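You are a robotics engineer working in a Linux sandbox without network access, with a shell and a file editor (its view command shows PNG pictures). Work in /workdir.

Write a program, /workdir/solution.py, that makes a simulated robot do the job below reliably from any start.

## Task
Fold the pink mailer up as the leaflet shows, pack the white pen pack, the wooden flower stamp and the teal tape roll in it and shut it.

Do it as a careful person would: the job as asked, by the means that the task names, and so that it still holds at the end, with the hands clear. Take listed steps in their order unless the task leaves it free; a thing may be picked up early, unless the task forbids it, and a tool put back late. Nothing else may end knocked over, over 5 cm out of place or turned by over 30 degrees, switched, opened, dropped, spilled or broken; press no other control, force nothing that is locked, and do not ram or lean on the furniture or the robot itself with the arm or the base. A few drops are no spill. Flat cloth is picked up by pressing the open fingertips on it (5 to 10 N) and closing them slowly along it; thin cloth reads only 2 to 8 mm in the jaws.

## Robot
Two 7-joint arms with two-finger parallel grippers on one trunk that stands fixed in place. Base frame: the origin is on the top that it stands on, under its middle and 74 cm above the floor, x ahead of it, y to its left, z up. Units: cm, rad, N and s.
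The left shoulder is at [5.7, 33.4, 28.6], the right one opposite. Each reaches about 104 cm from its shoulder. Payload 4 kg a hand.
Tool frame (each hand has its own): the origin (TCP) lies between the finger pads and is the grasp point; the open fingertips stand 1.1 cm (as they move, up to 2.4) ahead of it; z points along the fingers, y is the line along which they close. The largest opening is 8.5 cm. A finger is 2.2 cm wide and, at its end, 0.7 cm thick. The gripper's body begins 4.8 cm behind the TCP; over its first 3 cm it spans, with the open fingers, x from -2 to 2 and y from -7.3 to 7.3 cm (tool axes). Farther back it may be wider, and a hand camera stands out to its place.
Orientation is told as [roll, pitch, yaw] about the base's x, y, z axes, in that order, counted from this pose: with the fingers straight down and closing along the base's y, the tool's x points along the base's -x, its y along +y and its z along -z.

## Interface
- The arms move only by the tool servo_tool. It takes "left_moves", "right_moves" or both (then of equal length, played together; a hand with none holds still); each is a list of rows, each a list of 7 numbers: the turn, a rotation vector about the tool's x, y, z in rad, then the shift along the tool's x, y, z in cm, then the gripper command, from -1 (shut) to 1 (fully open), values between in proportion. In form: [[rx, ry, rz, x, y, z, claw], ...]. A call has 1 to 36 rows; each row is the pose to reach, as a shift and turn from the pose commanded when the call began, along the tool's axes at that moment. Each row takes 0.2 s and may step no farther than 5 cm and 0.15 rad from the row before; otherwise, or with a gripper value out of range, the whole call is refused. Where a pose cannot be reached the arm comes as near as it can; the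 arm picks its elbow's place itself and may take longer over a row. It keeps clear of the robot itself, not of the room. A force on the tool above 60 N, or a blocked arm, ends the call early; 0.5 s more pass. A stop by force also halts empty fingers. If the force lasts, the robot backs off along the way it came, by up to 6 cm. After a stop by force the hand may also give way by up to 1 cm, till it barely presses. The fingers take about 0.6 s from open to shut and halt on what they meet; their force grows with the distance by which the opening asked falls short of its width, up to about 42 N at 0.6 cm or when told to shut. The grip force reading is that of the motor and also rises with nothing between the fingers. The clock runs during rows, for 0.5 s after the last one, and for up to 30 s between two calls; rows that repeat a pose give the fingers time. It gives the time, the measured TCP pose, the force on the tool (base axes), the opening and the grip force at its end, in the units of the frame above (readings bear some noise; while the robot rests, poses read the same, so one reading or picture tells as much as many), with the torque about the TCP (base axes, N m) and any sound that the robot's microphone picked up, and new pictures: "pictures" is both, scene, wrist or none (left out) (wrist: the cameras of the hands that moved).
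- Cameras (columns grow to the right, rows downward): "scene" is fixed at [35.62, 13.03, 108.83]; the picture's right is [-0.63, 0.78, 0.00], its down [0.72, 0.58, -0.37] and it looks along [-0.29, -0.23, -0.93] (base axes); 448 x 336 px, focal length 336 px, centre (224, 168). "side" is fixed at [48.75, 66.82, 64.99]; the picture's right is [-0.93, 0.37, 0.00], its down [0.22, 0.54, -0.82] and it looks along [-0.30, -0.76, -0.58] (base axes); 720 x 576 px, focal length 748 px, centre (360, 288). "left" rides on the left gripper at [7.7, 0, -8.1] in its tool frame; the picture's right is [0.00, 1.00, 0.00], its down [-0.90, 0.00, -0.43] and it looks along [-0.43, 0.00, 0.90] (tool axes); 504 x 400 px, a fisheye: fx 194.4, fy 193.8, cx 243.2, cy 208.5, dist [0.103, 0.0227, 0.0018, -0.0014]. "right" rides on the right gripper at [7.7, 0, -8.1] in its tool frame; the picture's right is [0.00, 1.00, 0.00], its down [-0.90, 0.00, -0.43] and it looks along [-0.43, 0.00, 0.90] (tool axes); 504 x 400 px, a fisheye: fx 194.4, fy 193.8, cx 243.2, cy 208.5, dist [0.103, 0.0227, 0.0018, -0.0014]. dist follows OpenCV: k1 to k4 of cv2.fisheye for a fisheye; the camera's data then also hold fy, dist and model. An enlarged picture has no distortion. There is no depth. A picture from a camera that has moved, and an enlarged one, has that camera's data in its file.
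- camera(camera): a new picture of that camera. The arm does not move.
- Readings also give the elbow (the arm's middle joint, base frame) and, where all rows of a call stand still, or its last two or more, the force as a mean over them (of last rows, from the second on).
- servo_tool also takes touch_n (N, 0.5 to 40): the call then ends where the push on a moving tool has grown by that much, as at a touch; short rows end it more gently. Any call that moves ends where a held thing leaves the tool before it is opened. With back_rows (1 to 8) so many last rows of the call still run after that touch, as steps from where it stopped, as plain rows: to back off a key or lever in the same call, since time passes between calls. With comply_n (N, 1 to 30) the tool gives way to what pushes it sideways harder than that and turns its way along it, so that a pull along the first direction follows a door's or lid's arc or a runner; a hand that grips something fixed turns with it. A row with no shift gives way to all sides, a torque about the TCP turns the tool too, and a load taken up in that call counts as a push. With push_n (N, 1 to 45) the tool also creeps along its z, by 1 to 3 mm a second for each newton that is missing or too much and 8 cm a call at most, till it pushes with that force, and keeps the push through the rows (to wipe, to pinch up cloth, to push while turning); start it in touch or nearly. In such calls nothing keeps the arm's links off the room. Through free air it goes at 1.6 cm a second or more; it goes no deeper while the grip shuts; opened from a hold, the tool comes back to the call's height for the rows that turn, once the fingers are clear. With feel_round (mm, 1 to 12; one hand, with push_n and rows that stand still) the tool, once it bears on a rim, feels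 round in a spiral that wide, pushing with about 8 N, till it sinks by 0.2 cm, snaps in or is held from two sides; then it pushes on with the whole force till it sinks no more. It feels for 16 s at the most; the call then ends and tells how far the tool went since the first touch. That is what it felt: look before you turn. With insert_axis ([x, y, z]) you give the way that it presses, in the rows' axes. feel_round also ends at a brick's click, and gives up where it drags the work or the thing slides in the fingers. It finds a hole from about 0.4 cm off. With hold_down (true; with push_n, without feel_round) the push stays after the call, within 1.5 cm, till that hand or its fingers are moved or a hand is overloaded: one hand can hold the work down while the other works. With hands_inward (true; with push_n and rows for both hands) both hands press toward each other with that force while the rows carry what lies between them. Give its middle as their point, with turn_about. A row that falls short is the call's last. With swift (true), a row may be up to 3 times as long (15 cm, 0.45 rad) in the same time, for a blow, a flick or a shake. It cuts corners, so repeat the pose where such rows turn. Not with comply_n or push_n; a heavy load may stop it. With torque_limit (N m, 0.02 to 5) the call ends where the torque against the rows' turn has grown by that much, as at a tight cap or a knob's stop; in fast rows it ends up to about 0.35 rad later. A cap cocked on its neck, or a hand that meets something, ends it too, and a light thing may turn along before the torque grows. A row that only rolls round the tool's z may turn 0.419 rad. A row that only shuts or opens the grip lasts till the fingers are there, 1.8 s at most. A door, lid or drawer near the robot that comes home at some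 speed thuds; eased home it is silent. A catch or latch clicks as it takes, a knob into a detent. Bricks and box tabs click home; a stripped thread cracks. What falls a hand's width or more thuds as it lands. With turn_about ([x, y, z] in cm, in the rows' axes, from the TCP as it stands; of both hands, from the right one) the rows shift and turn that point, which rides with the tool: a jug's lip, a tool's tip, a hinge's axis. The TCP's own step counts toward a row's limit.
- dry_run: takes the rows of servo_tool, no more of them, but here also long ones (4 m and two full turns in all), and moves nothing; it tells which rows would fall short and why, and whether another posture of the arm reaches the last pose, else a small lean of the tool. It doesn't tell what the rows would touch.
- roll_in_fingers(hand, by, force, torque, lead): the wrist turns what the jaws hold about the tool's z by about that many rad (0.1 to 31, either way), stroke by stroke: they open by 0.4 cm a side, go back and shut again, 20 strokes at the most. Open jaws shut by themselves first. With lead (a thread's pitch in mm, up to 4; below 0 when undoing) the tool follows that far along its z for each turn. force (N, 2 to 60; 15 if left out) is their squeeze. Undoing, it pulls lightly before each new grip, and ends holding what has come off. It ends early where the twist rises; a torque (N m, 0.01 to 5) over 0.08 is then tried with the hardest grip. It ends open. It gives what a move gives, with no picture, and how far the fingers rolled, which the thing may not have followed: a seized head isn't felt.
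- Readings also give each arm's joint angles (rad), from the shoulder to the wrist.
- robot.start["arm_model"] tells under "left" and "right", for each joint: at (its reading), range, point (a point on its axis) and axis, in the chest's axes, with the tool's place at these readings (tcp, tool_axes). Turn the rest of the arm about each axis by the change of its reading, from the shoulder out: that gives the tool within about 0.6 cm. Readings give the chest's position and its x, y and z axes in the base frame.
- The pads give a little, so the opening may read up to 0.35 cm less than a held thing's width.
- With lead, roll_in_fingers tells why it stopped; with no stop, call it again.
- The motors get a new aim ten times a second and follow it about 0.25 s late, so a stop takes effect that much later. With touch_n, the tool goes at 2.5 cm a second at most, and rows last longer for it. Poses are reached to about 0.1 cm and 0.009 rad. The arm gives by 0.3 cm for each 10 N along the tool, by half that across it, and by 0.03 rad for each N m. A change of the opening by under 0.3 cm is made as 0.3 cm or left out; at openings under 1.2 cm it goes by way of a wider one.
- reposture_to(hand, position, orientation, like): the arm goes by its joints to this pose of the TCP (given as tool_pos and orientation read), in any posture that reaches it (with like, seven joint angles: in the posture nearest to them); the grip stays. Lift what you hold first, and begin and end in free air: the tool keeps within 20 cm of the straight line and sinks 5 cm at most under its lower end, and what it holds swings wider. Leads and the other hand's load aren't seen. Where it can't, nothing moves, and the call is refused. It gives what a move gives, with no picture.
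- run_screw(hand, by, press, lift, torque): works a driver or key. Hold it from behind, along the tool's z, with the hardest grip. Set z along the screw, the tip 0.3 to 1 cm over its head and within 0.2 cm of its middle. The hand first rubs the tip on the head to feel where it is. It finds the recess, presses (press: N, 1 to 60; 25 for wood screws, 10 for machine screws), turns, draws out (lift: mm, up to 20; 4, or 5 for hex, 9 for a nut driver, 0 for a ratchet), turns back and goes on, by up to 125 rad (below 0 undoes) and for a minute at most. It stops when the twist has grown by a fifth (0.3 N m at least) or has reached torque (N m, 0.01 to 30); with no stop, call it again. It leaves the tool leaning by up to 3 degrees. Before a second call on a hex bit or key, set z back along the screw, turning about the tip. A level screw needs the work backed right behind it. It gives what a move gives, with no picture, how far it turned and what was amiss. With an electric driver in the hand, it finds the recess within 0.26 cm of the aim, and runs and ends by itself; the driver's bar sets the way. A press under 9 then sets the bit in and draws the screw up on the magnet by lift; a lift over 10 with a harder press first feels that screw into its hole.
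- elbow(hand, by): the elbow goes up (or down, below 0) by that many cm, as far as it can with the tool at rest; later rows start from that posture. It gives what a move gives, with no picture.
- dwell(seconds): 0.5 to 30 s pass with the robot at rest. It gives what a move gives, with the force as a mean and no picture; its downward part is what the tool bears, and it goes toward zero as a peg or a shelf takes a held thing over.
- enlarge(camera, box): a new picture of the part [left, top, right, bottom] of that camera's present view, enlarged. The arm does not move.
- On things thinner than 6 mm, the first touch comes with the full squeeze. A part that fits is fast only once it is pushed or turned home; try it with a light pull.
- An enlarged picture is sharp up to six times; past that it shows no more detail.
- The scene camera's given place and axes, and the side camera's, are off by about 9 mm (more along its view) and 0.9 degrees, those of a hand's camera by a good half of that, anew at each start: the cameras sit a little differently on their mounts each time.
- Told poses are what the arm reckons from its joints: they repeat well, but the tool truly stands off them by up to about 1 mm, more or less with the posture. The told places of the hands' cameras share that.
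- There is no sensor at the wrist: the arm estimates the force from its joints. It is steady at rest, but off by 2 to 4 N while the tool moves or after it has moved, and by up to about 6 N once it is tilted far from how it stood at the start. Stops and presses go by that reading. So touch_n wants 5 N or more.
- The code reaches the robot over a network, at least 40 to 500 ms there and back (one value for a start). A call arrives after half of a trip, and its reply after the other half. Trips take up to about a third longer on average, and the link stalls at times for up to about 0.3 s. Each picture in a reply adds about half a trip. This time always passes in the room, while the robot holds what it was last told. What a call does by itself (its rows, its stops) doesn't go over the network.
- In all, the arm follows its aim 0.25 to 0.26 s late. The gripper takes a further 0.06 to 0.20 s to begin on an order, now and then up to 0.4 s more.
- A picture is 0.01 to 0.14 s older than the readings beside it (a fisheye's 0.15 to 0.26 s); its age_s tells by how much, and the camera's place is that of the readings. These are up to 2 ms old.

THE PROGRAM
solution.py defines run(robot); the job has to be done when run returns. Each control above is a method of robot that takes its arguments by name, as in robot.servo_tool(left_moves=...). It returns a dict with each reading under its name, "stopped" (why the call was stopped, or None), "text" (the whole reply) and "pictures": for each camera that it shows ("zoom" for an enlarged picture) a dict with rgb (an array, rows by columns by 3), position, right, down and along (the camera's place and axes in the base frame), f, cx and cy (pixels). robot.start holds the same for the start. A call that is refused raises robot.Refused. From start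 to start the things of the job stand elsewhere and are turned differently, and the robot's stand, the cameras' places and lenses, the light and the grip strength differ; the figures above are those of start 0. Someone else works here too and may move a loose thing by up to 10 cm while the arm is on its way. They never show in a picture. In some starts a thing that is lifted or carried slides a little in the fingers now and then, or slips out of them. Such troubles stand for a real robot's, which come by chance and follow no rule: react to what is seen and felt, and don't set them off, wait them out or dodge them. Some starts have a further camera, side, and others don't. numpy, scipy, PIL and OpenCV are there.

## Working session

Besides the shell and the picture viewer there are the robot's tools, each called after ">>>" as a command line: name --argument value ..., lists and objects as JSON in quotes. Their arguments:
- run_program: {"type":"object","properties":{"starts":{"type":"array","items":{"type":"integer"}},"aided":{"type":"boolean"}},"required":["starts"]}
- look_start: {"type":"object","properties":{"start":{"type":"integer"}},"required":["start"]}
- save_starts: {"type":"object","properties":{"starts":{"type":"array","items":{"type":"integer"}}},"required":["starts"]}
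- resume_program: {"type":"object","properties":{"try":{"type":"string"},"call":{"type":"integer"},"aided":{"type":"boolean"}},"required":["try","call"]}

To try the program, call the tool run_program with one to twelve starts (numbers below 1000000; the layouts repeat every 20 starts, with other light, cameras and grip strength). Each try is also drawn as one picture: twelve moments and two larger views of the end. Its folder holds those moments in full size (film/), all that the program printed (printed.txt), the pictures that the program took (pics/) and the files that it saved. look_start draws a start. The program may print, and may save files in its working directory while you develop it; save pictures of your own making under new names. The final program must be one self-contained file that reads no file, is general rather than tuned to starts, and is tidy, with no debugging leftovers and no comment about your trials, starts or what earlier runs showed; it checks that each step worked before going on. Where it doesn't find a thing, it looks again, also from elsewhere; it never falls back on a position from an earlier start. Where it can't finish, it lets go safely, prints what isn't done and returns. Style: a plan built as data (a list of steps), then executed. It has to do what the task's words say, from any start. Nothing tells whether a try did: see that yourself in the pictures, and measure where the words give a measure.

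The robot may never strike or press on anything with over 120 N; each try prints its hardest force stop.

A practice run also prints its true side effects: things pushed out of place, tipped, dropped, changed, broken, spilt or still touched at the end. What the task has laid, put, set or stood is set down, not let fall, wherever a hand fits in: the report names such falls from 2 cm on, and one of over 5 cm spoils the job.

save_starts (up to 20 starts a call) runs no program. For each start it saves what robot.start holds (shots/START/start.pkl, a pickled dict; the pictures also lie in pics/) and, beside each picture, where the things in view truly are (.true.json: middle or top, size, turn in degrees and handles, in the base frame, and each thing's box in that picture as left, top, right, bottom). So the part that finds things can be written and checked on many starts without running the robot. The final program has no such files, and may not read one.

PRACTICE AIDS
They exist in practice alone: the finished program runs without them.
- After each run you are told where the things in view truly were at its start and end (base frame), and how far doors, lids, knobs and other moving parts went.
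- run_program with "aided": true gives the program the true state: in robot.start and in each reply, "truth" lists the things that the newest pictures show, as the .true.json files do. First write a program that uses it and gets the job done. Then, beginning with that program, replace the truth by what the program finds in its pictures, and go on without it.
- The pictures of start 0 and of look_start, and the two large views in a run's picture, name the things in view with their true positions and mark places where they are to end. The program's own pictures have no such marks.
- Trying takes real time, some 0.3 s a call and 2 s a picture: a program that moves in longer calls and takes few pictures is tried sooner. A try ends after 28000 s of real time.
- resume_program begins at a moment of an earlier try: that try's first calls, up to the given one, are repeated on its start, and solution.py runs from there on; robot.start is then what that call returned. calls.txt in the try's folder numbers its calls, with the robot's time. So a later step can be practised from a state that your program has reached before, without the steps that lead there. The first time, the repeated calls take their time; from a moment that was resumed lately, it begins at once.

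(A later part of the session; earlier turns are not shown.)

```bash
cd /workdir && cat src/m_job.py
```

```text
# ---------------------------------------------------------------- the job

OTHER = {"left": "right", "right": "left"}
WORKER = {1: "left", -1: "right"}
NAIL = vec(-1.1, 0, 0)
LOOKOUT = {"right": Pose(vec(32, -26, 20), tool(150), FULL), "left": Pose(vec(32, 8, 20), tool(195), FULL)}
PARK = {"left": (46, 36, 26), "right": (44, -36, 22)}
BENCH = {"crease": (31, -19, 75), "back": (24, -19, 68), 1: (27.6, -19.7, 77.5), -1: (26, -8, 104), "pack": (26, -11, 96)}


def polar(hinge, outward, angle, radius, behind=0.0):
    """A point on a panel folded by that angle, that far from its hinge and behind its middle plane."""
    return (hinge + outward * (radius * cos(angle) + behind * sin(angle))
            + Z * (radius * sin(angle) - behind * cos(angle)))


def eased(count):
    """So many shares of a way, close together at its start and end."""
    return sin(np.linspace(0, 90, int(count))) ** 2


def place_of(state):
    return vec(state["x"], state["y"], state["yaw"])


def apart(a, b):
    """Roughly how far a thing's parts move between two places."""
    return np.hypot(np.linalg.norm(vec(*a)[:2] - b[:2]), 0.2 * wrap(a[2] - b[2]))


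class Job:
    """The steps of the job, and what is known of the mailer as they go."""

    def __init__(self, robot):
        self.arms = Arms(robot)
        self.eyes = Eyes(self.arms)
        self.state = {"x": 22.0, "y": -5.0, "yaw": 0.0}
        self.locked = set()
        self.pressing = None
        self.pinching = None

    # ------------------------------------------------------------ poses and small moves

    @property
    def place(self):
        return place_of(self.state)

    def point(self, point, place=None):
        """A point of the mailer in the base frame."""
        x, y, yaw = self.place if place is None else place
        return vec(x, y, 0) + turn(Z * yaw) @ vec(*point)

    def at(self, point, R, gap=0.0, spot=(0, 0, 0), place=None):
        """The pose that puts a spot of the hand, counted from between its fingertips, on a point of the mailer."""
        place = self.place if place is None else place
        return Pose(self.point(point - R @ (vec(*spot) + Z * reach(gap)), place), turn(Z * place[2]) @ R, gap)

    def where(self, hand, spot=(0, 0, 0)):
        """Where that spot of a hand is in the mailer's frame."""
        q = self.arms.measured(hand)
        return turn(-Z * self.place[2]) @ (q.p + q.R @ (vec(*spot) + Z * reach(q.gap)) - self.point(0 * Z))

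    def swung(self, pose, pivot, rotvec):
        """A pose turned about a point of the mailer."""
        pivot, M = self.point(pivot), turn(turn(Z * self.place[2]) @ rotvec)
        return Pose(pivot + M @ (pose.p - pivot), M @ pose.R, pose.gap)

    def go(self, hand, *poses, **options):
        return self.arms.move({hand: list(poses)}, **options)

    def rise(self, hand, by, gap=None):
        q = self.arms.aim[hand]
        self.go(hand, Pose(q.p + Z * by, q.R, q.gap if gap is None else gap))

    def withdraw(self, hand, by):
        q = self.arms.aim[hand]
        self.go(hand, q._replace(p=q.p - by * q.R[:, 2]))

    def bearing(self, point, R, gap, above):
        """The pose at which the lowest corner of the spread fingertips is that far above a point."""
        return self.at(vec(*point) + Z * (above + 1.1 * abs(R[2, 0])), R, gap)

    def approach(self, hand, goal, height, **options):
        """Take a hand to a pose near the mailer, and follow the mailer if it has been moved meanwhile."""
        for _ in range(4):
            before = self.place
            self.arms.travel(hand, goal(), height)
            self.observe(**options)
            if apart(before, self.place) < 1.2:
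                return
        raise Failed("the mailer does not lie still")

    def press(self, hand, point, R, force, height, gap=FULL, **options):
        """Hold the mailer down at a point with spread fingertips."""
        if self.pressing == hand:
            return
        self.approach(hand, lambda: self.bearing(point, R, gap, 4), height, **options)
        self.go(hand, *[self.bearing(point, R, gap, z) for z in (2, 0.4, -0.1, -0.4)])
        q = self.arms.aim[hand]
        self.go(hand, *[q] * 4, push_n=force, hold_down=True, insert_axis=(-q.R[2]).tolist())
        self.pressing = hand
        self.observe()

    def release(self):
        """Take the hand that holds the mailer off it."""
        if self.pressing:
            hand, self.pressing = self.pressing, None
            self.rise(hand, 2.5)
            self.arms.aim[hand] = self.arms.measured(hand)._replace(gap=self.arms.aim[hand].gap)
        elif self.pinching:
            hand, self.pinching = self.pinching, None
            self.rise(hand, 0, 3.2)
            self.withdraw(hand, 7)

    def pinch(self, hand, pose):
        """Shut the fingers on a panel."""
        self.go(hand, pose)
        require(0.12 < self.arms.measured(hand).gap < 0.7, "the fingers missed the card")

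    def slide(self, goal, *escort):
        """Slide the mailer along the table by its pinched wall. The other hand may come along."""
        shift, spin = (goal - self.place) * (1, 1, 0), wrap(goal[2] - self.place[2])
        paths = {hand: [] for hand in (self.pinching, *escort)}
        for share, hand in product(eased(6 + apart(goal, self.place)), paths):
            q = self.swung(self.arms.aim[hand], 0 * Z, Z * share * spin)
            paths[hand].append(q._replace(p=q.p + share * shift))
        self.arms.move(paths, laden=True)
        self.state.update(zip(("x", "y", "yaw"), goal))

    def swing_front(self, angle):
        """Turn the pinched front wall about its crease to that angle."""
        q, by = self.arms.aim[self.pinching], angle - self.state["front"]
        self.go(self.pinching, *[self.swung(q, (0, -5.15, 0.1), -X * by * share) for share in eased(abs(by) / 6 + 2)])
        self.state["front"] = angle

    # ------------------------------------------------------------ looking

    def observe(self, expected=(), learn=False, radius=12):
        """Measure the mailer's place, which may be off by that radius, and then the folds that are not locked."""
        state, doubt = {**self.state, **dict(expected)}, {"x": 3, "y": 3, "yaw": 10}
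        views = self.eyes.look(self.point((0, 6, 3)), 17 + radius)
        guesses = [state]
        if not (self.pressing or self.pinching):
            for a in range(-180, 180, 45) if radius > 20 else [0]:
                guesses += self.eyes.search(views, Mailer, state, radius, range(a - 24, a + 25, 4), radius / 24)
        best = max((self.eyes.fit(views, Mailer, g, doubt, radius / 8, learn) for g in guesses), key=lambda f: f.support)
        loose = [name for name in FOLDS if name in state and name not in self.locked]
        if loose:
            state = best.state
            for name in loose:
                if name in (*dict(expected), "back", "lid"):
                    state = self.eyes.sweep(views, Mailer, state, name)
            best = self.eyes.fit(views, Mailer, state, {**doubt, **dict.fromkeys(loose, 4)}, 0.6)
        require(best.support > 150, "the mailer is not to be seen")
        self.state, self.eyes.errors, self.eyes.trust = best.state, best.errors, best.trust
        return best

    def survey(self):
        """Find the flat mailer, and learn the cameras' errors from views of it with the hands in several poses."""
        for hand, pose in LOOKOUT.items():
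            self.arms.reposture(hand, pose)
        self.observe(learn=True, radius=32)
        self.arms.go_home("right", tool(self.state["yaw"] - 90))
        self.arms.go_home("left", tool(0))
        self.observe(learn=True)

    # ------------------------------------------------------------ front and back wall

    def hold_floor(self):
        """Hold the flat floor down, to that side of the other hand which leaves the right shoulder free."""
        self.press("left", (8 if self.state["yaw"] > 90 else -1.5, 0, CARD), tool(270, 0, 12), 32, 16, learn="front" not in self.state)

    def pry_front(self):
        """Raise the front wall by its free edge: a fingertip presses on the edge and follows its arc."""
        hinge, R, length = vec(3, -5.15, CARD / 2), tool(270), 7.25

        def on(angle, radius, shift=0 * Z):
            return self.at(polar(hinge, -Y, angle, radius, CARD / 2) + shift, R, 0, NAIL)

        self.hold_floor()
        self.arms.travel("right", on(0, length + 0.8, 4 * Z), 14)
        self.go("right", *[on(0, length + r, z * Z) for r, z in ((0.8, 3), (0.8, 0.6), (0.8, -0.05), (0.4, -0.05))])
        free, radius = self.arms.force("right"), length - 0.6
        for _ in range(4):
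            self.go("right", on(0, radius, -0.05 * Z), step=0.3)
            push = (free - self.arms.force("right")) @ turn(Z * self.place[2]) @ Y
            if push > 11:
                break
            radius -= min(0.45, (14 - push) / 18)
        edge = (hinge - self.where("right", NAIL))[1]
        arc = [on(a, edge - 0.3 * sin(a), Y * (edge - radius) * cos(a)) for a in (1, 3, 6, 10, 15, 20, 26, 33, 40, 48)]
        self.go("right", *arc)
        self.go("right", on(35, 10))
        self.observe({"front": 26})
        require(self.state["front"] > 15, "the front wall lies flat")

    def crease_back(self):
        """Break the back wall's crease: with that wall held flat, tilt the floor up by the front wall."""
        R = tool(0, 0, -35)
        grip = polar(vec(3.5, -5.15, CARD / 2), -Y, 55, 4.2)
        self.hold_floor()
        under = [self.at((3.5, v, z), R, 4.5, (0, 2.25, 0)) for v, z in ((-15, 2.5), (-13.8, 0.75), (-12.5, 0.75), (-11.5, 0.8))]
        self.arms.travel("right", under[0])
        self.go("right", *under[1:], self.at(grip, R, 4.5), step=1.5)
        self.pinch("right", self.at(grip, R))
        self.release()
        self.pinching, self.state["front"] = "right", 55
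        self.slide(BENCH["crease"], "left")
        self.go("left", *[self.at(p, tool(270, 0, 12), FULL) for p in ((self.where("left")[0] + 3.5, 3.5, 8), (12, 3.5, 14))])
        self.arms.go_home("left", tool(165))
        self.arms.travel("left", self.at((10, 8, 14), tool(90), FULL))
        self.press("left", (3, 10, CARD), tool(90), 20, 0)
        flat = self.arms.aim["right"]

        def tilted(angle):
            return self.swung(self.swung(flat, (0, -5.15, CARD / 2), X * 0.8 * angle), (0, 5.15, CARD / 2), -X * angle)

        self.go("right", *[tilted(a) for a in range(5, 81, 5)], laden=True)
        self.arms.wait(2)
        self.release()
        self.go("left", self.at((3, 14, 22), tool(90)), self.at((-2, 28, 22), tool(90)))
        self.go("right", *[tilted(a) for a in (*range(70, 0, -10), 3, 0)], laden=True)
        self.slide(BENCH["back"])
        self.swing_front(32)
        self.observe({"back": 35})
        self.release()
        require(self.state["back"] > 25, "the back wall lies flat")

    def raise_back(self):
        """Fold the back wall far over the floor, so that it springs back to upright."""
        def on(angle, radius, lean=30, u=0):
            return self.at(polar(vec(u, 5.15, CARD / 2), Y, angle, radius, CARD / 2), tool(90, 0, lean), 0, NAIL)

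        R = tool(270, 0, -46)
        self.press("right", (1, -3.4, CARD), R, 25, 8)
        self.go("left", on(50, 27, 0, -4), on(30, 25.5, 0, -4), on(30, 22, 0, -4), on(42, 22.5, 0, -4),
                on(55, 22, 0, -4), on(65, 21, 5, -3), on(80, 20, 15, -2))
        self.go("left", on(88, 18, 20, -1), on(92, 14, 25), on(95, 10), on(100, 6), step=2)
        self.go("left", *[on(a, 6) for a in (115, 130, 140, 146, 150, 153, 155)])
        self.arms.wait(6)
        self.go("left", *[on(a, 6) for a in (130, 112, 100, 94, 88, 80)], on(65, 7), on(65, 8, 25, 19), on(75, 16, 0, 22))
        self.release()
        self.go("right", self.at((-2, -14, 8), R, FULL))
        self.arms.go_home("left", tool(350))
        self.observe({"front": 33, "back": 85})
        require(self.state["back"] > 68, "the back wall does not stand")

    def hold_front(self, s):
        """Hold the front wall upright with one hand, where the other can work at the end s."""
        hand = OTHER[WORKER[s]]
        if self.pinching == hand:
            return
        if self.pinching:
            self.release()
            self.arms.go_home(WORKER[s], tool(10, 5, 30 * s))

        def on(radius, gap):
            angle = max(self.state["front"], 32)
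            point = polar(vec(-6.2 * s, -5.15, 0.1), -Y, angle, radius)
            return self.at(point, turn(X * (90 - angle)) @ tool(90 - 90 * s, -6 * s), gap)

        self.approach(hand, lambda: on(9.5, 3.2), 10 if self.state["front"] < 50 else 14)
        self.go(hand, on(8.5, 3.2), on(3.8, 3.2))
        self.pinch(hand, on(3.8, 0))
        self.pinching, self.state["front"] = hand, max(self.state["front"], 32)
        self.slide(BENCH[s])
        self.swing_front(90.5)
        self.observe({"front": 90})
        require(self.state["front"] > 84 and apart(self.place, BENCH[s]) < 2, "the front wall is not held upright")

    # ------------------------------------------------------------ the two ends

    def fold_ear(self, s, wall):
        """Fold a wall's ear far inward, so that it springs back to square."""
        hand, side = WORKER[s], 1 if wall == "back" else -1
        self.hold_front(s)

        def on(angle, radius):
            along, ahead = vec(s * cos(angle), -side * sin(angle), 0), vec(-s * sin(angle), -side * cos(angle), 0)
            point = vec(9 * s, 5.55 if side > 0 else -5.15, 1.7) + radius * along - ahead * (0.15 + 1.1 * abs(cos(angle)))
            return self.at(point, tool(270, 48 * s, -0.5 * max(angle - 135, 0) * (side > 0)), 0, (0, 0.75 * s, 0))

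        arc = [(-15, 4.1), (5, 3.9), (25, 3.7), (45, 3.4), (70, 3.2), (90, 3.2), (105, 3.4), (120, 3.7), (135, 4), (150, 4.2), (161, 4.2)]
        self.arms.travel(hand, self.at((17 * s, 0, 3), tool(270, 48 * s)), 0 if self.where(hand)[2] < 5 else 14)
        self.go(hand, on(-22, 7), on(-33, 4.3), *[on(*p) for p in arc])
        self.arms.wait(4)
        self.go(hand, *[on(*p) for p in arc[:4:-1]], *[self.at(p, tool(270, 48 * s)) for p in ((14 * s, 2 * side, 2), (17 * s, 0, 3))])
        self.observe({(wall + " ear", s): 90})
        require(self.state[wall + " ear", s] > 78, "the ear stands out")

    def right_back(self, s):
        """Push the back wall upright by the lid, if it has sunk back."""
        hand, R = WORKER[s], tool(270, 30 * s, 16)
        if self.state["back"] < 84:
            self.go(hand, *[self.at(p, R) for p in ((17 * s, 0, 8), (13 * s, 1, 18.5), (13 * s, 12, 18.5), (8 * s, 12, 14))])
            self.go(hand, *[self.at((7.5 * s, v, 14), R) for v in (10.5, 9.3, 8.3, 7.3, 6.5, 5.8, 5.3, 5.3, 5.6, 5.9, 6.2, 6.5, 6.8, 7.5, 9)])
            self.go(hand, self.at((13 * s, 9, 18.5), R), self.at((13 * s, 0, 18.5), R))
            self.observe({"back": 86})
        require(self.state["back"] > 82, "the back wall leans back")

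    def roll_side(self, s):
        """Fold an end's wall up and its inner wall down over the ears, till the tab clicks into the floor."""
        hand, holder = WORKER[s], OTHER[WORKER[s]]

        def under(outer, bend, lean, radius=5.3, gap=0.0):
            corner = polar(polar(vec(9.33 * s, -0.5, CARD / 2), X * s, outer, 7.3), X * s, outer + bend / 2, 0.68)
            point = polar(corner, X * s, outer + bend, radius, CARD / 2)
            return self.at(point, tool(270, lean * s), gap, (0, s * (gap / 2 + 0.7), 0))

        def astride(lean, gap, z, tip=22.0, back=0.0):
            return self.at((s * (9.45 + back), tip / 8 - 0.5, z), tool(270, lean * s, -tip), gap, (0, -s * gap / 2, 0))

        self.hold_front(s)
        level = self.arms.aim[holder]
        lift = [self.swung(level, (-13 * s, 0, 0), -Y * s * a) for a in (0, 0.5, 2, 4.5, 7, 8.5, 9)]
        self.go(hand, under(10, 0, 40, 10))
        self.go(holder, *lift[1:], laden=True)
        self.go(hand, under(12, 0, 40))
        self.go(holder, *lift[-2::-1], laden=True)
        self.observe({("outer", s): 12})
        require(self.state["outer", s] > 5, "the finger is not under the wall")
        self.arms.heard = ""
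        self.go(hand, under(25, 15, 42), under(45, 28, 45), *[under(60, 42, 48, gap=g) for g in (0, 2, 4, 6, 7.3, 7.3)])
        self.go(hand, astride(48, 7.3, 6, 0, 4), astride(48, 7.3, 4.7, 0, 1.5), astride(48, 7.3, 3, 0))
        for pose in ((38, 6.3, 3, 0), (28, 5.1, 3, 5), (18, 3.8, 3, 10), (9, 2.9, 2.7, 16)):
            self.go(hand, astride(*pose))
        self.go(hand, astride(2, 2.6, 2.3), astride(0, 2.6, 1.9))
        self.go(hand, *[astride(0, gap, z) for gap, z in ((2.2, 2), (1.8, 2.15), (1.4, 2.3), (1, 2.45), (1, 2.6), (1, 2.75))])
        self.go(hand, *[astride(0, 1, z) for z in (2.2, 1.8, 1.5, 1.2)])
        for z in np.arange(0.9, -0.7, -0.3):
            if "click" in self.arms.heard or self.arms.force(hand)[2] > 32:
                break
            self.go(hand, astride(0, 1, z))
        self.go(hand, astride(0, 1, 2.2)._replace(gap=3))
        self.rise(hand, 8)
        self.state.update({("top", s): 90, ("inner", s): 90, "back": 89})
        self.observe({("outer", s): 90})
        require(self.state["outer", s] > 84 and "click" in self.arms.heard, "the wall's tab is not home")

    # ------------------------------------------------------------ packing

    def set_down(self):
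        """Leave the open box where both hands reach into it."""
        self.hold_front(-1)
        self.arms.go_home("right")
        self.slide(BENCH["pack"])
        self.release()
        self.observe()

    def find(self, name, hands=HANDS):
        t = Dev.T[name]
        self.eyes.look(vec(*t['centre']), 16, hands)
        t = Dev.T[name]
        Dev.record('item', name)
        return vec(*t['centre'][:2], t['yaw'] + 90), t['foot_top_z'][0]

    def grasps(self, name, place, floor):
        """The ways to take a thing: hand, pose at the thing, and pose over a point of the mailer's floor."""
        thing = THINGS[name]
        for hand, flip, (point, R, tilt) in product(HANDS, thing.turns, thing.grips):
            def over(v, z, lean=0.0, gap=thing.width - 0.6, point=point, R=R, tilt=tilt):
                T = turn(Y * tilt)
                middle = vec(thing.goal[0], v, 0.35 + z + thing.size[0] / 2 * abs(sin(tilt)))
                return self.at(middle + T @ point, turn(X * lean) @ T @ R, gap)
            yield hand, self.at(point + Z * floor, R, thing.width - 0.6, place=place + (0, 0, flip)), over

    def porch(self, point):
        """A point by way of which a hand gets from that point to the mailer's front, clear of the upright lid."""
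        back = turn(Z * self.place[2]) @ Y
        return point - back * max(0, 3 + (point - self.point(0 * Z)) @ back)

    def pack(self, name):
        thing, arms = THINGS[name], self.arms
        place, floor = self.find(name)
        hand, grip, over = min(self.grasps(name, place, floor), key=lambda g: arms.strain(g[0], g[1], g[2](0, 0)))
        arms.travel(OTHER[hand], arms.aim[OTHER[hand]]._replace(p=vec(*PARK[OTHER[hand]])), 14)
        wide = grip._replace(gap=thing.width + 2)
        arms.travel(hand, wide._replace(p=grip.p + 6 * Z, gap=FULL), 15, self.porch(grip.p))
        self.find(name)
        self.go(hand, wide._replace(p=grip.p + 1.5 * Z), wide)
        self.go(hand, grip)
        self.rise(hand, 4)
        self.observe()
        arms.travel(hand, over(-1, 9, thing.lean), 15, self.porch(grip.p), laden=True)
        self.find(name, [hand])
        v = thing.goal[1]
        self.go(hand, over(max(v - 0.5, -0.6), 7, thing.lean), over(max(v - 0.5, -0.6), 3.6, thing.lean), over(v, 2.2))
        self.go(hand, over(v, 0), touch_n=8)
        self.rise(hand, 0, thing.width + 0.6)
        q = arms.aim[hand]
        self.go(hand, q._replace(p=q.p - 2.5 * q.R[:, 2]), *[over(*p, thing.lean, q.gap) for p in ((max(v - 1, -0.6), 4), (-1, 9), (-3, 10))])
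        self.observe()
        self.find(name)

    # ------------------------------------------------------------ the lid

    def fold_wing(self, s):
        """Fold a wing of the lid far inward, so that it springs back to square."""
        hand = WORKER[s]

        def on(angle, radius=5.0, z=13.2):
            along, ahead = vec(s * cos(angle), -sin(angle), 0), vec(-s * sin(angle), -cos(angle), 0)
            R = tool(270, 18 * s, -8 - angle / 16)
            back = 0.15 + 1.1 * abs(ahead @ R[:, 0]) + 0.75 * abs(ahead @ R[:, 1])
            return self.at(vec(8.17 * s, 5.35 + 0.6 * max(0, -cos(angle)), z) + radius * along - ahead * back, R)

        if s < 0:
            self.arms.go_home(hand, None, 16)
            self.hold_front(s)
        else:
            self.hold_rim()
        self.arms.travel(hand, on(-22, 5.5, 18.5), 16)
        self.go(hand, on(-22), *[on(a) for a in np.linspace(0, 153, 14)])
        self.arms.wait(4)
        self.go(hand, *[on(a) for a in np.linspace(153, 60, 9)], on(55, 8))
        self.observe({("wing", s): 90})
        require(self.state["wing", s] > 80, "the wing stands out")

    def hold_rim(self):
        if self.pinching:
            self.release()
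            self.go("left", self.at((16, -8, 14), tool(200, 15), 3))
        if not self.pressing:
            self.arms.travel("right", self.at((-13, -0.3, 12), tool(180, -20), 7))
        self.press("right", (-9.7, -0.3, 7.3), tool(180, -20), 30, 0, 7)

    def crease_flap(self):
        """Break the flap's crease by turning it in a pinch."""
        def on(lid, flap, radius=4.3, gap=0.0):
            point = polar(polar(vec(4.5, 5.2, 7.48), Y, 90 + lid, 10.02), Y, 90 + lid + flap, radius)
            return self.at(point, tool(180, 0, -lid - flap), gap)

        self.hold_rim()
        lid, flap = self.state.get("lid", 0), self.state.get("flap", 0)
        self.arms.travel("left", on(lid, flap, 9, 6), 26)
        self.go("left", on(lid, flap, gap=6))
        self.pinch("left", on(lid, flap))
        self.go("left", *[on(lid + t * (-35 - lid), flap + t * (92 - flap)) for t in np.linspace(0, 1, 11)])
        self.arms.wait(2)
        self.go("left", on(-20, 75), on(-8, 60), on(3, 50))
        self.go("left", on(3, 50, gap=2.5))
        self.go("left", on(3, 50, 9, 2.5), self.at((4.5, 0, 25.4), tool(180, 0, -30)))
        self.observe({"lid": 0, "flap": 49})
        require(self.state["flap"] > 35, "the flap is not creased")

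    def shut_lid(self):
        """Cap the ridge between lid and flap with the two fingers, steer the flap in, and press the lid home."""
        gap = 5.0

        def cap(lid, flap, radius, off=0.0):
            R, normal = tool(180, 10, min(0, 34 - lid)), vec(0, cos(lid + flap), sin(lid + flap))
            off += 0.15 + 1.1 * abs(normal @ R[:, 0]) + 0.7 * max(0, normal @ R[:, 1])
            point = polar(polar(vec(1.8, 5.15, 7.48), Y, 90 + lid, 10.02), Y, 90 + lid + flap, radius, off)
            return self.at(point, R, gap, (0, -gap / 2, 0))

        def on_lid(v, z, lean):
            return self.at((1.8, v, z), tool(180, 10, -lean), gap, (0, gap / 2, 0))

        self.hold_rim()
        self.go("left", cap(0, 50, 5.4, 3))
        self.go("left", cap(0, 50, 5.2), cap(1, 60, 5.1), cap(3, 70, 5), cap(5, 80, 4.8), cap(8, 90, 4.7), cap(18, 100, 4.6),
                cap(28, 110, 4.5), cap(38, 116, 4.4), cap(46, 116, 4.4), cap(54, 113, 4.3), cap(59, 111, 4.2), step=1)
        self.go("left", on_lid(-1.6, 10.4, 25), on_lid(-2.6, 9, 20), on_lid(-3.3, 8, 15), on_lid(-3.3, 7.5, 15), step=0.7)
        self.arms.wait(4)
        self.go("left", on_lid(-3.3, 9, 15), step=0.4)
        self.rise("left", 9)
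        self.release()
        for hand in HANDS:
            self.arms.go_home(hand, None, 18)
        self.state["flap"] = 90
        self.observe({"lid": 90})
        require(self.state["lid"] > 85, "the lid is not shut")


Old = namedtuple("Thing", "size width goal lean turns grips")
THINGS = {
    "wooden flower stamp": Old((5.0, 3.8, 1.8), 5.0, (2.8, 2.85), 0, (0, 180), [(0.6 * Z, tool(270, 0, -15), -10)]),
    "teal tape roll": Old((4.4, 4.4, 1.6), 4.4, (-3.2, 2.65), 0, range(0, 360, 20), [(0.6 * Z, tool(270, 0, -15), 10)]),
    "white pen pack": Old((14.8, 4.4, 1.7), 4.4, (0, -1.5), 9, (0, 180),
                            [(vec(4.5 * s, 0, 0.7), tool(a), -13 * s) for s in (1, -1) for a in (0, 180)]),
}

ENDS = ((1, "first"), (-1, "second"))
PLAN = [
    ("find the mailer", Job.survey),
    ("pry up the front wall", Job.pry_front),
    ("crease the back wall", Job.crease_back),
    ("stand the back wall up", Job.raise_back),
    *[step for s, end in ENDS for step in (
        (f"hold the front wall up for the {end} end", Job.hold_front, s),
        (f"fold in the {end} front ear", Job.fold_ear, s, "front"),
        (f"fold in the {end} back ear", Job.fold_ear, s, "back"),
        (f"right the back wall for the {end} end", Job.right_back, s),
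        (f"roll the {end} side wall over its ears", Job.roll_side, s))],
    ("set the open box ready", Job.set_down),
    *[(f"pack the {name}", Job.pack, name) for name in THINGS],
    *[(f"fold in the {end} wing", Job.fold_wing, -s) for s, end in ENDS],
    ("crease the flap", Job.crease_flap),
    ("shut the lid", Job.shut_lid),
]
```

```bash
cd /workdir && cat src/z_dev.py src/zz_run.py; head -c 600 src/y_starts.py; echo; cat main.py; cat build.sh rs.py; cat t7.py vt.py
```

```text
# ================================================================ DEV ONLY
import time as _time, traceback as _tb
np.set_printoptions(suppress=True, precision=2, linewidth=220)
_log = open('log.txt', 'w')
def log(*a): print(*a, file=_log, flush=True)
class Dev:
    T = {}; fresh = {}; n = 0; job = None; verbose = True; tag = ''
    @classmethod
    def upd(c, r):
        t = r.get('truth')
        if t:
            if isinstance(t, dict): t = t['things']
            c.fresh = {th['name']: th for th in t}; c.watch(r); c.T.update(c.fresh); c.seen.update(c.fresh)
    held = {}
    @classmethod
    def watch(c, r):
        if 'left_tool_pos' not in r: r = c.job.arms.last if c.job else None
        for k in ('white pen pack', 'wooden flower stamp', 'teal tape roll', 'order board', 'yellow t-shirt', 'pink mailer'):
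            if r is None or k not in c.fresh or k not in c.T: continue
            t = c.fresh[k]; p = vec(*t['centre']); d = p - c.T[k]['centre']; short = k.split()[-2]
            h = min(HANDS, key=lambda h: np.linalg.norm(p - r[h + '_tool_pos'])); far = np.linalg.norm(p - r[h + '_tool_pos'])
            if k == 'pink mailer':
                if np.linalg.norm(d) > 1.5 and not (c.job.pinching or c.job.pressing): log(f'EVENT #{c.n} {short} moved {d} hand {far:.0f} off')
            elif far < 7 and 3.5 < r[h + '_gripper_width'] < 5.3 and r[h + '_grip_force'] > 8:
                loc = (p - r[h + '_tool_pos']) @ Rotation.from_euler('xyz', r[h + '_orientation']).as_matrix() @ DOWN
                if k in c.held and np.linalg.norm(loc - c.held[k]) > .25: log(f'EVENT #{c.n} {short} slid {loc - c.held[k]} tilt {t["tilt"]}')
                c.held[k] = loc
            else:
                was = c.held.pop(k, None)
                if np.linalg.norm(d) > .5 and not (c.job.pinching and np.linalg.norm(p[:2] - c.T['pink mailer']['centre'][:2]) < 12): log(f'EVENT #{c.n} {short} {"moved" if was is None else "let go"} {d} to z {p[2]:.1f} yaw {wrap(t["yaw"] - c.T[k]["yaw"]):.0f} tilt {t["tilt"]} hand {far:.0f} off')
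    @classmethod
    def box(c):
        m = c.T['pink mailer']; a = m['yaw']; est = []
        for k, off in (('front wall', 180), ('back wall', 0)):
            if 'pink mailer ' + k in c.fresh:
                a2 = azimuth(c.fresh['pink mailer ' + k]['axis']); est.append((a2 - a + 90) % 180 - 90)
        if est: a += .6 * np.mean(est)
        return vec(*m['centre'][:2], a)
    @classmethod
    def angles(c):
        return ' '.join(f"{''.join(w[0] for w in k.split()[2:])}={v['now']:.0f}" for k, v in sorted(c.fresh.items()) if 'now' in v and abs(v['now']) > 1.5)
_call = Arms.call
def _dev_call(self, name, **kw):
    Dev.n += 1; r = _call(self, name, **kw); Dev.upd(r)
    j = Dev.job
    if name == 'reposture_to': log(f"#{Dev.n} {r['time_s']:.0f}s rep", kw['hand'], np.abs(vec(*r[kw['hand'] + '_joint angles']) - kw['like']).max().round(2), r['stopped'] or '')
    if name in ('servo_tool', 'dwell') and j is not None and (Dev.verbose and not Dev.quiet or r['stopped'] or 'out of reach' in r['text']):
        s = f"#{Dev.n} {r['time_s']:.0f}s"
        for h in HANDS:
            if h + '_moves' in kw or name == 'dwell':
                q = self.measured(h); M = turn(Z * j.place[2]); p = M.T @ (q.p + reach(q.gap) * q.R[:, 2] - vec(*j.place[:2], 0)); F = M.T @ self.force(h)
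                s += f" {h[0].upper()}({p[0]:.1f},{p[1]:.1f},{p[2]:.1f}|{q.gap:.1f}) F({F[0]:.0f},{F[1]:.0f},{F[2]:.0f})"
        if 'pink mailer' in Dev.fresh:
            d = Dev.box() - j.place; d[:2] = (turn(Z * j.place[2]).T @ vec(*d[:2], 0))[:2]
            s += f" d({d[0]:.1f},{d[1]:.1f},{d[2]:.0f}|{Dev.T['pink mailer']['tilt']})"
            a = Dev.angles().split(); old = getattr(Dev, 'old', []); Dev.old = a
            s += ' ' + ' '.join([x for x in a if x not in old] + [x.split('=')[0] + '-' for x in old if x.split('=')[0] not in [y.split('=')[0] for y in a]])
        ex = [l for l in r['text'].split('\n') if not l.startswith(('stops so far', 'left_', 'right_', 'time_s', 'chest', 'left joints', 'right joints'))]
        if ex: s += ' >> ' + ' | '.join(ex)[:130]
        log(s)
    return r
Arms.call = _dev_call
def snap(job, cam='side'):
    if cam in job.arms.robot.start.get('pictures', {}) or True:
        try: job.arms.call('camera', camera=cam)
        except Exception as e: log('snap', e)
def zoom(job, cam='side', half=20, z=6):
    try:
        c = Dev.cams.get(cam) or job.arms.call('camera', camera=cam)['pictures'][cam]; Dev.cams[cam] = c
        d = vec(*job.place[:2], z) - c['position']; k = c['f'] / (d @ c['along']); x, y = c['cx'] + k * (d @ c['right']), c['cy'] + k * (d @ c['down'])
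        H, W = c['rgb'].shape[:2]
        job.arms.call('enlarge', camera=cam, box=[int(max(0, x - k * half)), int(max(0, y - k * half * .8)), int(min(W, x + k * half)), int(min(H, y + k * half * .8))])
    except Exception as e: log('zoom', e)
Dev.cams = {}
def which(robot):
    c = robot.start.get('pictures', {}).get('scene')
    if c is None: c = robot.camera(camera='scene')['pictures']['scene']; Dev.n += 1
    return STARTS.get((round(float(c['f']), 1), round(float(c['position'][0]), 1)), -1)
Dev.quiet = False
def _quiet(f):
    def g(*a, **k):
        old = Dev.quiet; Dev.quiet = True
        try: return f(*a, **k)
        finally: Dev.quiet = old
    return g
Arms.travel = _quiet(Arms.travel)
def swivel(arms, h):
    q = arms.measured(h); n = unit(q.p - WRIST * q.R[:, 2] - arms.shoulder[h]); up = unit(Z - n[2] * n); e = vec(*arms.last[h + '_elbow']) - arms.shoulder[h]
    return round(np.degrees(np.arctan2(e @ np.cross(n, up), e @ up)))
def dev_project(c, P):
    d = P - c['position']; x, y, z = d @ c['right'], d @ c['down'], d @ c['along']
    if c.get('model') == 'fisheye':
        r = np.hypot(x, y) + 1e-9; t = np.arctan2(r, z); k = c['dist']; td = t * (1 + k[0] * t**2 + k[1] * t**4 + k[2] * t**6 + k[3] * t**8)
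        return np.stack([c['cx'] + c['f'] * td * x / r, c['cy'] + c['fy'] * td * y / r], -1)
    return np.stack([c['cx'] + c['f'] * x / z, c['cy'] + c['f'] * y / z], -1)
def peek(job, cam, point, half=6):
    try:
        c = Dev.cams.get(cam) or job.arms.call('camera', camera=cam)['pictures'][cam]
        if cam not in HANDS: Dev.cams[cam] = c
        P = vec(*job.place[:2], 0) + turn(Z * job.place[2]) @ vec(*point)
        x, y = dev_project(c, P); k = c['f'] / np.linalg.norm(P - c['position']) * half; H, W = c['rgb'].shape[:2]
        x, y = np.clip(x, k, W - k), np.clip(y, .8 * k, H - .8 * k)
        job.arms.call('enlarge', camera=cam, box=[int(x - k), int(y - .8 * k), int(x + k), int(y + .8 * k)])
    except Exception as e: log('peek', e)

import pickle as _pk
def tname(k):
    if isinstance(k, str): return 'pink mailer ' + {'front': 'front wall', 'back': 'back wall', 'lid': 'lid', 'flap': 'tuck flap'}[k]
    return 'pink mailer ' + ('right ' if k[1] > 0 else 'left ') + {'outer': 'outer wall', 'top': 'wall top', 'inner': 'inner wall', 'wing': 'lid wing'}.get(k[0], k[0])
_look = Eyes.look
def _dev_look(self, *a, **k):
    Dev.seen = {}; Dev.views = _look(self, *a, **k); return Dev.views
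Eyes.look = _dev_look
Dev.seen = {}; Dev.keep = True
def _record(kind, *info):
    if not Dev.keep: return
    V = [(CAMERAS[v.index], {**v.picture, 'rgb': cv2.imencode('.jpg', np.asarray(v.picture['rgb']), [1, 95, 7, 0x111111])[1]}, v.mount) for v in Dev.views]
    j = Dev.job
    _pk.dump(dict(views=V, info=info, truth=Dev.seen, T=Dev.T, errors=j.eyes.errors, state=dict(j.state), step=Dev.tag, hands={h: tuple(j.arms.measured(h)) for h in HANDS}), open(f'o{Dev.n:03d}_{kind}.pkl', 'wb'))
Dev.record = _record
_observe = Job.observe
def _dev_observe(self, expected=(), *a, **k):
    before = dict(self.state); t0 = _time.process_time(); f = None
    try: f = _observe(self, expected, *a, **k)
    finally: _record('box', before, dict(expected), a, k, bool(self.pressing or self.pinching))
    s = f'  see#{Dev.n} n={f.support} {_time.process_time() - t0:.1f}s'
    if 'pink mailer' in Dev.seen:
        Dev.fresh = Dev.seen; d = self.place - Dev.box(); s += f' err({d[0]:.2f},{d[1]:.2f},{wrap(d[2]):.1f})'
        if apart(self.place, Dev.box()) > .3: s += ' POSE!'
    else: s += f' at {self.place}'
    for k, v in self.state.items():
        if k in ('x', 'y', 'yaw'): continue
        t = Dev.seen.get(tname(k), {}).get('now'); short = ''.join(w[0] for w in tname(k).split()[2:])
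        if k in dict(expected) or t is not None and abs(t - v) > 4 and k[0] != 'top' or t is None and abs(before.get(k, 0) - v) > 5: s += f' {short}={v:.0f}~{f.doubt.get(k, 0):.0f}/' + ('?' if t is None else f'{t:.0f}')
    log(s)
    return f
Job.observe = _dev_observe
def dump(j):
    return _pk.dumps(dict(job={k: v for k, v in vars(j).items() if k not in ('arms', 'eyes')}, errors=j.eyes.errors, trust=j.eyes.trust, aim={h: tuple(q) for h, q in j.arms.aim.items()}, T=Dev.T))
SAVED = None; N0 = 0; FIRST = 0; LAST = 99
def steps(j, first, last=99):
    for k, (what, action, *args) in list(enumerate(PLAN))[first:last + 1]:
        Dev.tag = k; log(f'== {k} {what} #{Dev.n} {j.arms.last["time_s"]:.0f}s'); open(f's{k:02d}_{Dev.n}.state', 'wb').write(dump(j))
        j.attempt(action, *args) if hasattr(j, 'attempt') else action(j, *args)
    log('== END', Dev.n); open(f's99_{Dev.n}.state', 'wb').write(dump(j))
def main(j): steps(j, FIRST, LAST)
def run(robot):
    Dev.upd(robot.start); t0 = _time.time(); Dev.n = N0
    if SAVED:
        robot.start['pictures'] = {c: robot.camera(camera=c)['pictures'][c] for c in ('scene', 'side')}; Dev.n += 2
    j = Job(robot); Dev.job = j
    if SAVED:
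        d = _pk.loads(SAVED); vars(j).update(d['job']); j.eyes.errors, j.eyes.trust = d['errors'], d['trust']; j.arms.aim = {h: Pose(*q) for h, q in d['aim'].items()}; Dev.T = {**d['T'], **Dev.T}
    try:
        main(j)
    except Exception as e:
        log('FAIL', repr(e), [(f.name, f.lineno) for f in _tb.extract_tb(e.__traceback__)][3:8]); zoom(j); zoom(j, 'scene')
    log('real', _time.time() - t0)
STARTS={(264.9, 28.8): 3, (295.3, 8.3): 102, (349.0, 23.6): 23, (461.6, 54.2): 33, (312.9, 34.0): 8, (285.1, 51.3): 42, (327.9, 39.5): 5, (263.0, 33.4): 17, (213.4, 6.5): 62, (308.5, -7.8): 35, (274.1, 44.2): 26, (334.7, 50.2): 27, (330.0, 35.9): 21, (368.6, 30.9): 9, (414.9, 7.9): 2, (365.4, 45.8): 11, (328.1, 32.6): 25, (361.9, 40.6): 13, (281.1, 34.2): 6, (331.9, 30.9): 14, (272.2, 45.4): 19, (360.8, 37.4): 29, (352.8, 41.4): 30, (368.6, 42.6): 24, (320.3, 8.7): 122, (333.3, 33.3): 7, (335.8, 35.6): 0, (409.9, 40.6): 31, (342.9, 42.3): 22, (329.1, 29.6): 10, (370.8, 37.5): 18, (365.6, -8.3)
def main(j):
    j.survey(); arms=j.arms
    j.state.update(zip(('x','y','yaw'),BENCH['pack']))
    for p,az in (((28,18,24),0),((44,20,24),-30)):
        arms.travel('left',Pose(vec(*p),tool(az),FULL),20)
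        j.eyes.look(vec(30,12,2),34); Dev.record('look')
    for name,thing in THINGS.items():
      try:
        log('--',name)
        place,floor=j.find(name)
        hand, grip, over = min(j.grasps(name, place, floor), key=lambda g: arms.strain(g[0], g[1], g[2](0, 0)))
        arms.travel(OTHER[hand], arms.aim[OTHER[hand]]._replace(p=vec(*PARK[OTHER[hand]])), 14)
        for _ in range(3):
            wide = grip._replace(gap=thing.width + 2)
            arms.travel(hand, wide._replace(p=grip.p + 6 * Z, gap=FULL), 15, j.porch(grip.p))
            p2,floor=j.find(name)
            if apart(p2,place)<.5: break
            place=p2; hand, grip, over = min((g for g in j.grasps(name, place, floor) if g[0]==hand), key=lambda g: arms.strain(g[0], g[1], g[2](0, 0)))
        j.go(hand, wide._replace(p=grip.p + 1.5 * Z), wide); j.go(hand, grip); j.rise(hand,4)
        arms.travel(hand, over(-1, 9, thing.lean), 15, j.porch(grip.p), laden=True)
        j.find(name,[hand])
        arms.travel(hand, grip._replace(p=grip.p+Z), 12, laden=True); j.go(hand,grip); j.go(hand,wide); j.rise(hand,8)
      except Failed as e: log('RETRY',e,arms.last['text'][:300].replace('\n','|')); j.find(name)
cat src/a_core.py $(ls src/[b-y]_*.py) src/z_dev.py src/zz_run.py main.py > solution.py && python3 -c "import ast;ast.parse(open('solution.py').read())"
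"""python3 rs.py TRY STEP [LAST]: write main.py that resumes before that step"""
import sys,glob,os
f=sorted(glob.glob(f'runs/{sys.argv[1]}*/s{int(sys.argv[2]):02d}_*.state'))[0]; n=int(f.split('_')[-1][:-6])
open('main.py','w').write(f"SAVED={open(f,'rb').read()!r}\nN0={n}; FIRST={sys.argv[2]}; LAST={sys.argv[3] if len(sys.argv)>3 else 99}\n"+(open(sys.argv[4]).read() if len(sys.argv)>4 else ''))
os.system('sh build.sh'); print(f.split('/')[1],n)
from vt import *
import sys
noside=len(sys.argv)>2
TH={t.name:t for t in (m.STAMP,m.TAPE,m.PEN)}
def res(o,th,F,V):
    t=o['T'][th.name]; d=m.middle_of(F.state)-t['centre']; a=0 if th is m.TAPE else (F.state['yaw']-t['yaw'])%180-90
    per='+'.join(str(m.support([v],th,F.state)) for v in V)
    return f"{th.name.split()[-2][0]}({d[0]:.1f},{d[1]:.1f},{d[2]:.1f},{a:.0f}|{per})".replace('-0.0','0').replace('0.0','0').replace('0.','.')
for d in sorted(glob.glob(sys.argv[1])):
  print(d[5:]); t0=time.time()
  for f in sorted(glob.glob(d+'/o*look.pkl')):
    o=obs(f); V=[v for v in o['V'] if not(noside and v.index==1)]; e=eyes(o)
    print('  L',*[res(o,th,e.spot(V,th,dict(x=30,y=12,z=1.7,yaw=0),36),V) for th in TH.values()])
  s=''
  for f in sorted(glob.glob(d+'/o*item.pkl')):
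    o=obs(f); V=[v for v in o['V'] if not(noside and v.index==1)]; e=eyes(o); th=TH[o['info'][0]]; c=np.array(o['T'][th.name]['centre'])
    if c[2]>3 or min(np.linalg.norm(h[0]-c) for h in o['hands'].values())>15: continue
    s+=' '+res(o,th,e.spot(V,th,dict(x=c[0]+2,y=c[1]-1.3,z=1.5,yaw=20),12),V)
  print('  H'+s,f'{time.time()-t0:.0f}s')
"""helpers for offline vision tests"""
import pickle,json,glob,time,numpy as np,cv2
from PIL import Image
from fake import load
m=load()
def truth(n):
    T={}
    for f in glob.glob(f'shots/{n}/pics/*.true.json'):
        t=json.load(open(f)); t=t['things'] if isinstance(t,dict) else t
        T.update({x['name']:x for x in t})
    return T
class R0:
    def __init__(s,n): s.start=pickle.load(open(f'shots/{n}/start.pkl','rb'))
def start(n):
    a=m.Arms(R0(n)); e=m.Eyes(a); P=a.robot.start['pictures']
    return e,[m.View(k,P[k],a.measured(k).R if k in m.HANDS else np.eye(3)) for k in m.CAMERAS]
def draw(views,shape,state,w=600,span=.3,crop=False):
    out=[]
    for v in views:
        im=v.picture['rgb']; k=3; im=cv2.resize(im,None,fx=k,fy=k,interpolation=cv2.INTER_CUBIC); parts=shape.parts(state)
        o,l,_=m.rim(parts,v.eye); Q=v.project(m.placed(parts,o,l))*k
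        for q in Q: cv2.circle(im,tuple(np.clip(q,-9,9999).astype(int)),2,(0,0,255),-1)
        for q in v.match(shape,parts,span)[2]: cv2.circle(im,tuple((q*k).astype(int)),2,(0,255,0),-1)
        if crop:
            Q=np.clip(Q,0,im.shape[1::-1]); c=(Q.min(0)+Q.max(0))/2; h=max(np.ptp(Q,axis=0).max()*.75,40); im=cv2.getRectSubPix(im,(int(2*h),int(1.6*h)),tuple(map(float,c)))
        out.append(cv2.resize(im,(w,int(w*.8)),interpolation=cv2.INTER_AREA))
    return np.hstack(out)
def save(rows): 
    W=max(r.shape[1] for r in rows); Image.fromarray(np.vstack([np.pad(r,((0,0),(0,W-r.shape[1]),(0,0))) for r in rows])).save('v/m.png')
def obs(f):
    o=pickle.load(open(f,'rb')); o['V']=[m.View(c,{**p,'rgb':cv2.imdecode(p['rgb'],1)},M).correct(o['errors']) for c,p,M in o['views']]
    m.Dev.T=o['T']; m.Dev.fresh=o['truth']; o['box']=m.Dev.box(); return o
def eyes(o=None):
    e=m.Eyes(m.Arms(R0(7)))
    if o: e.errors=o['errors']
    return e
```

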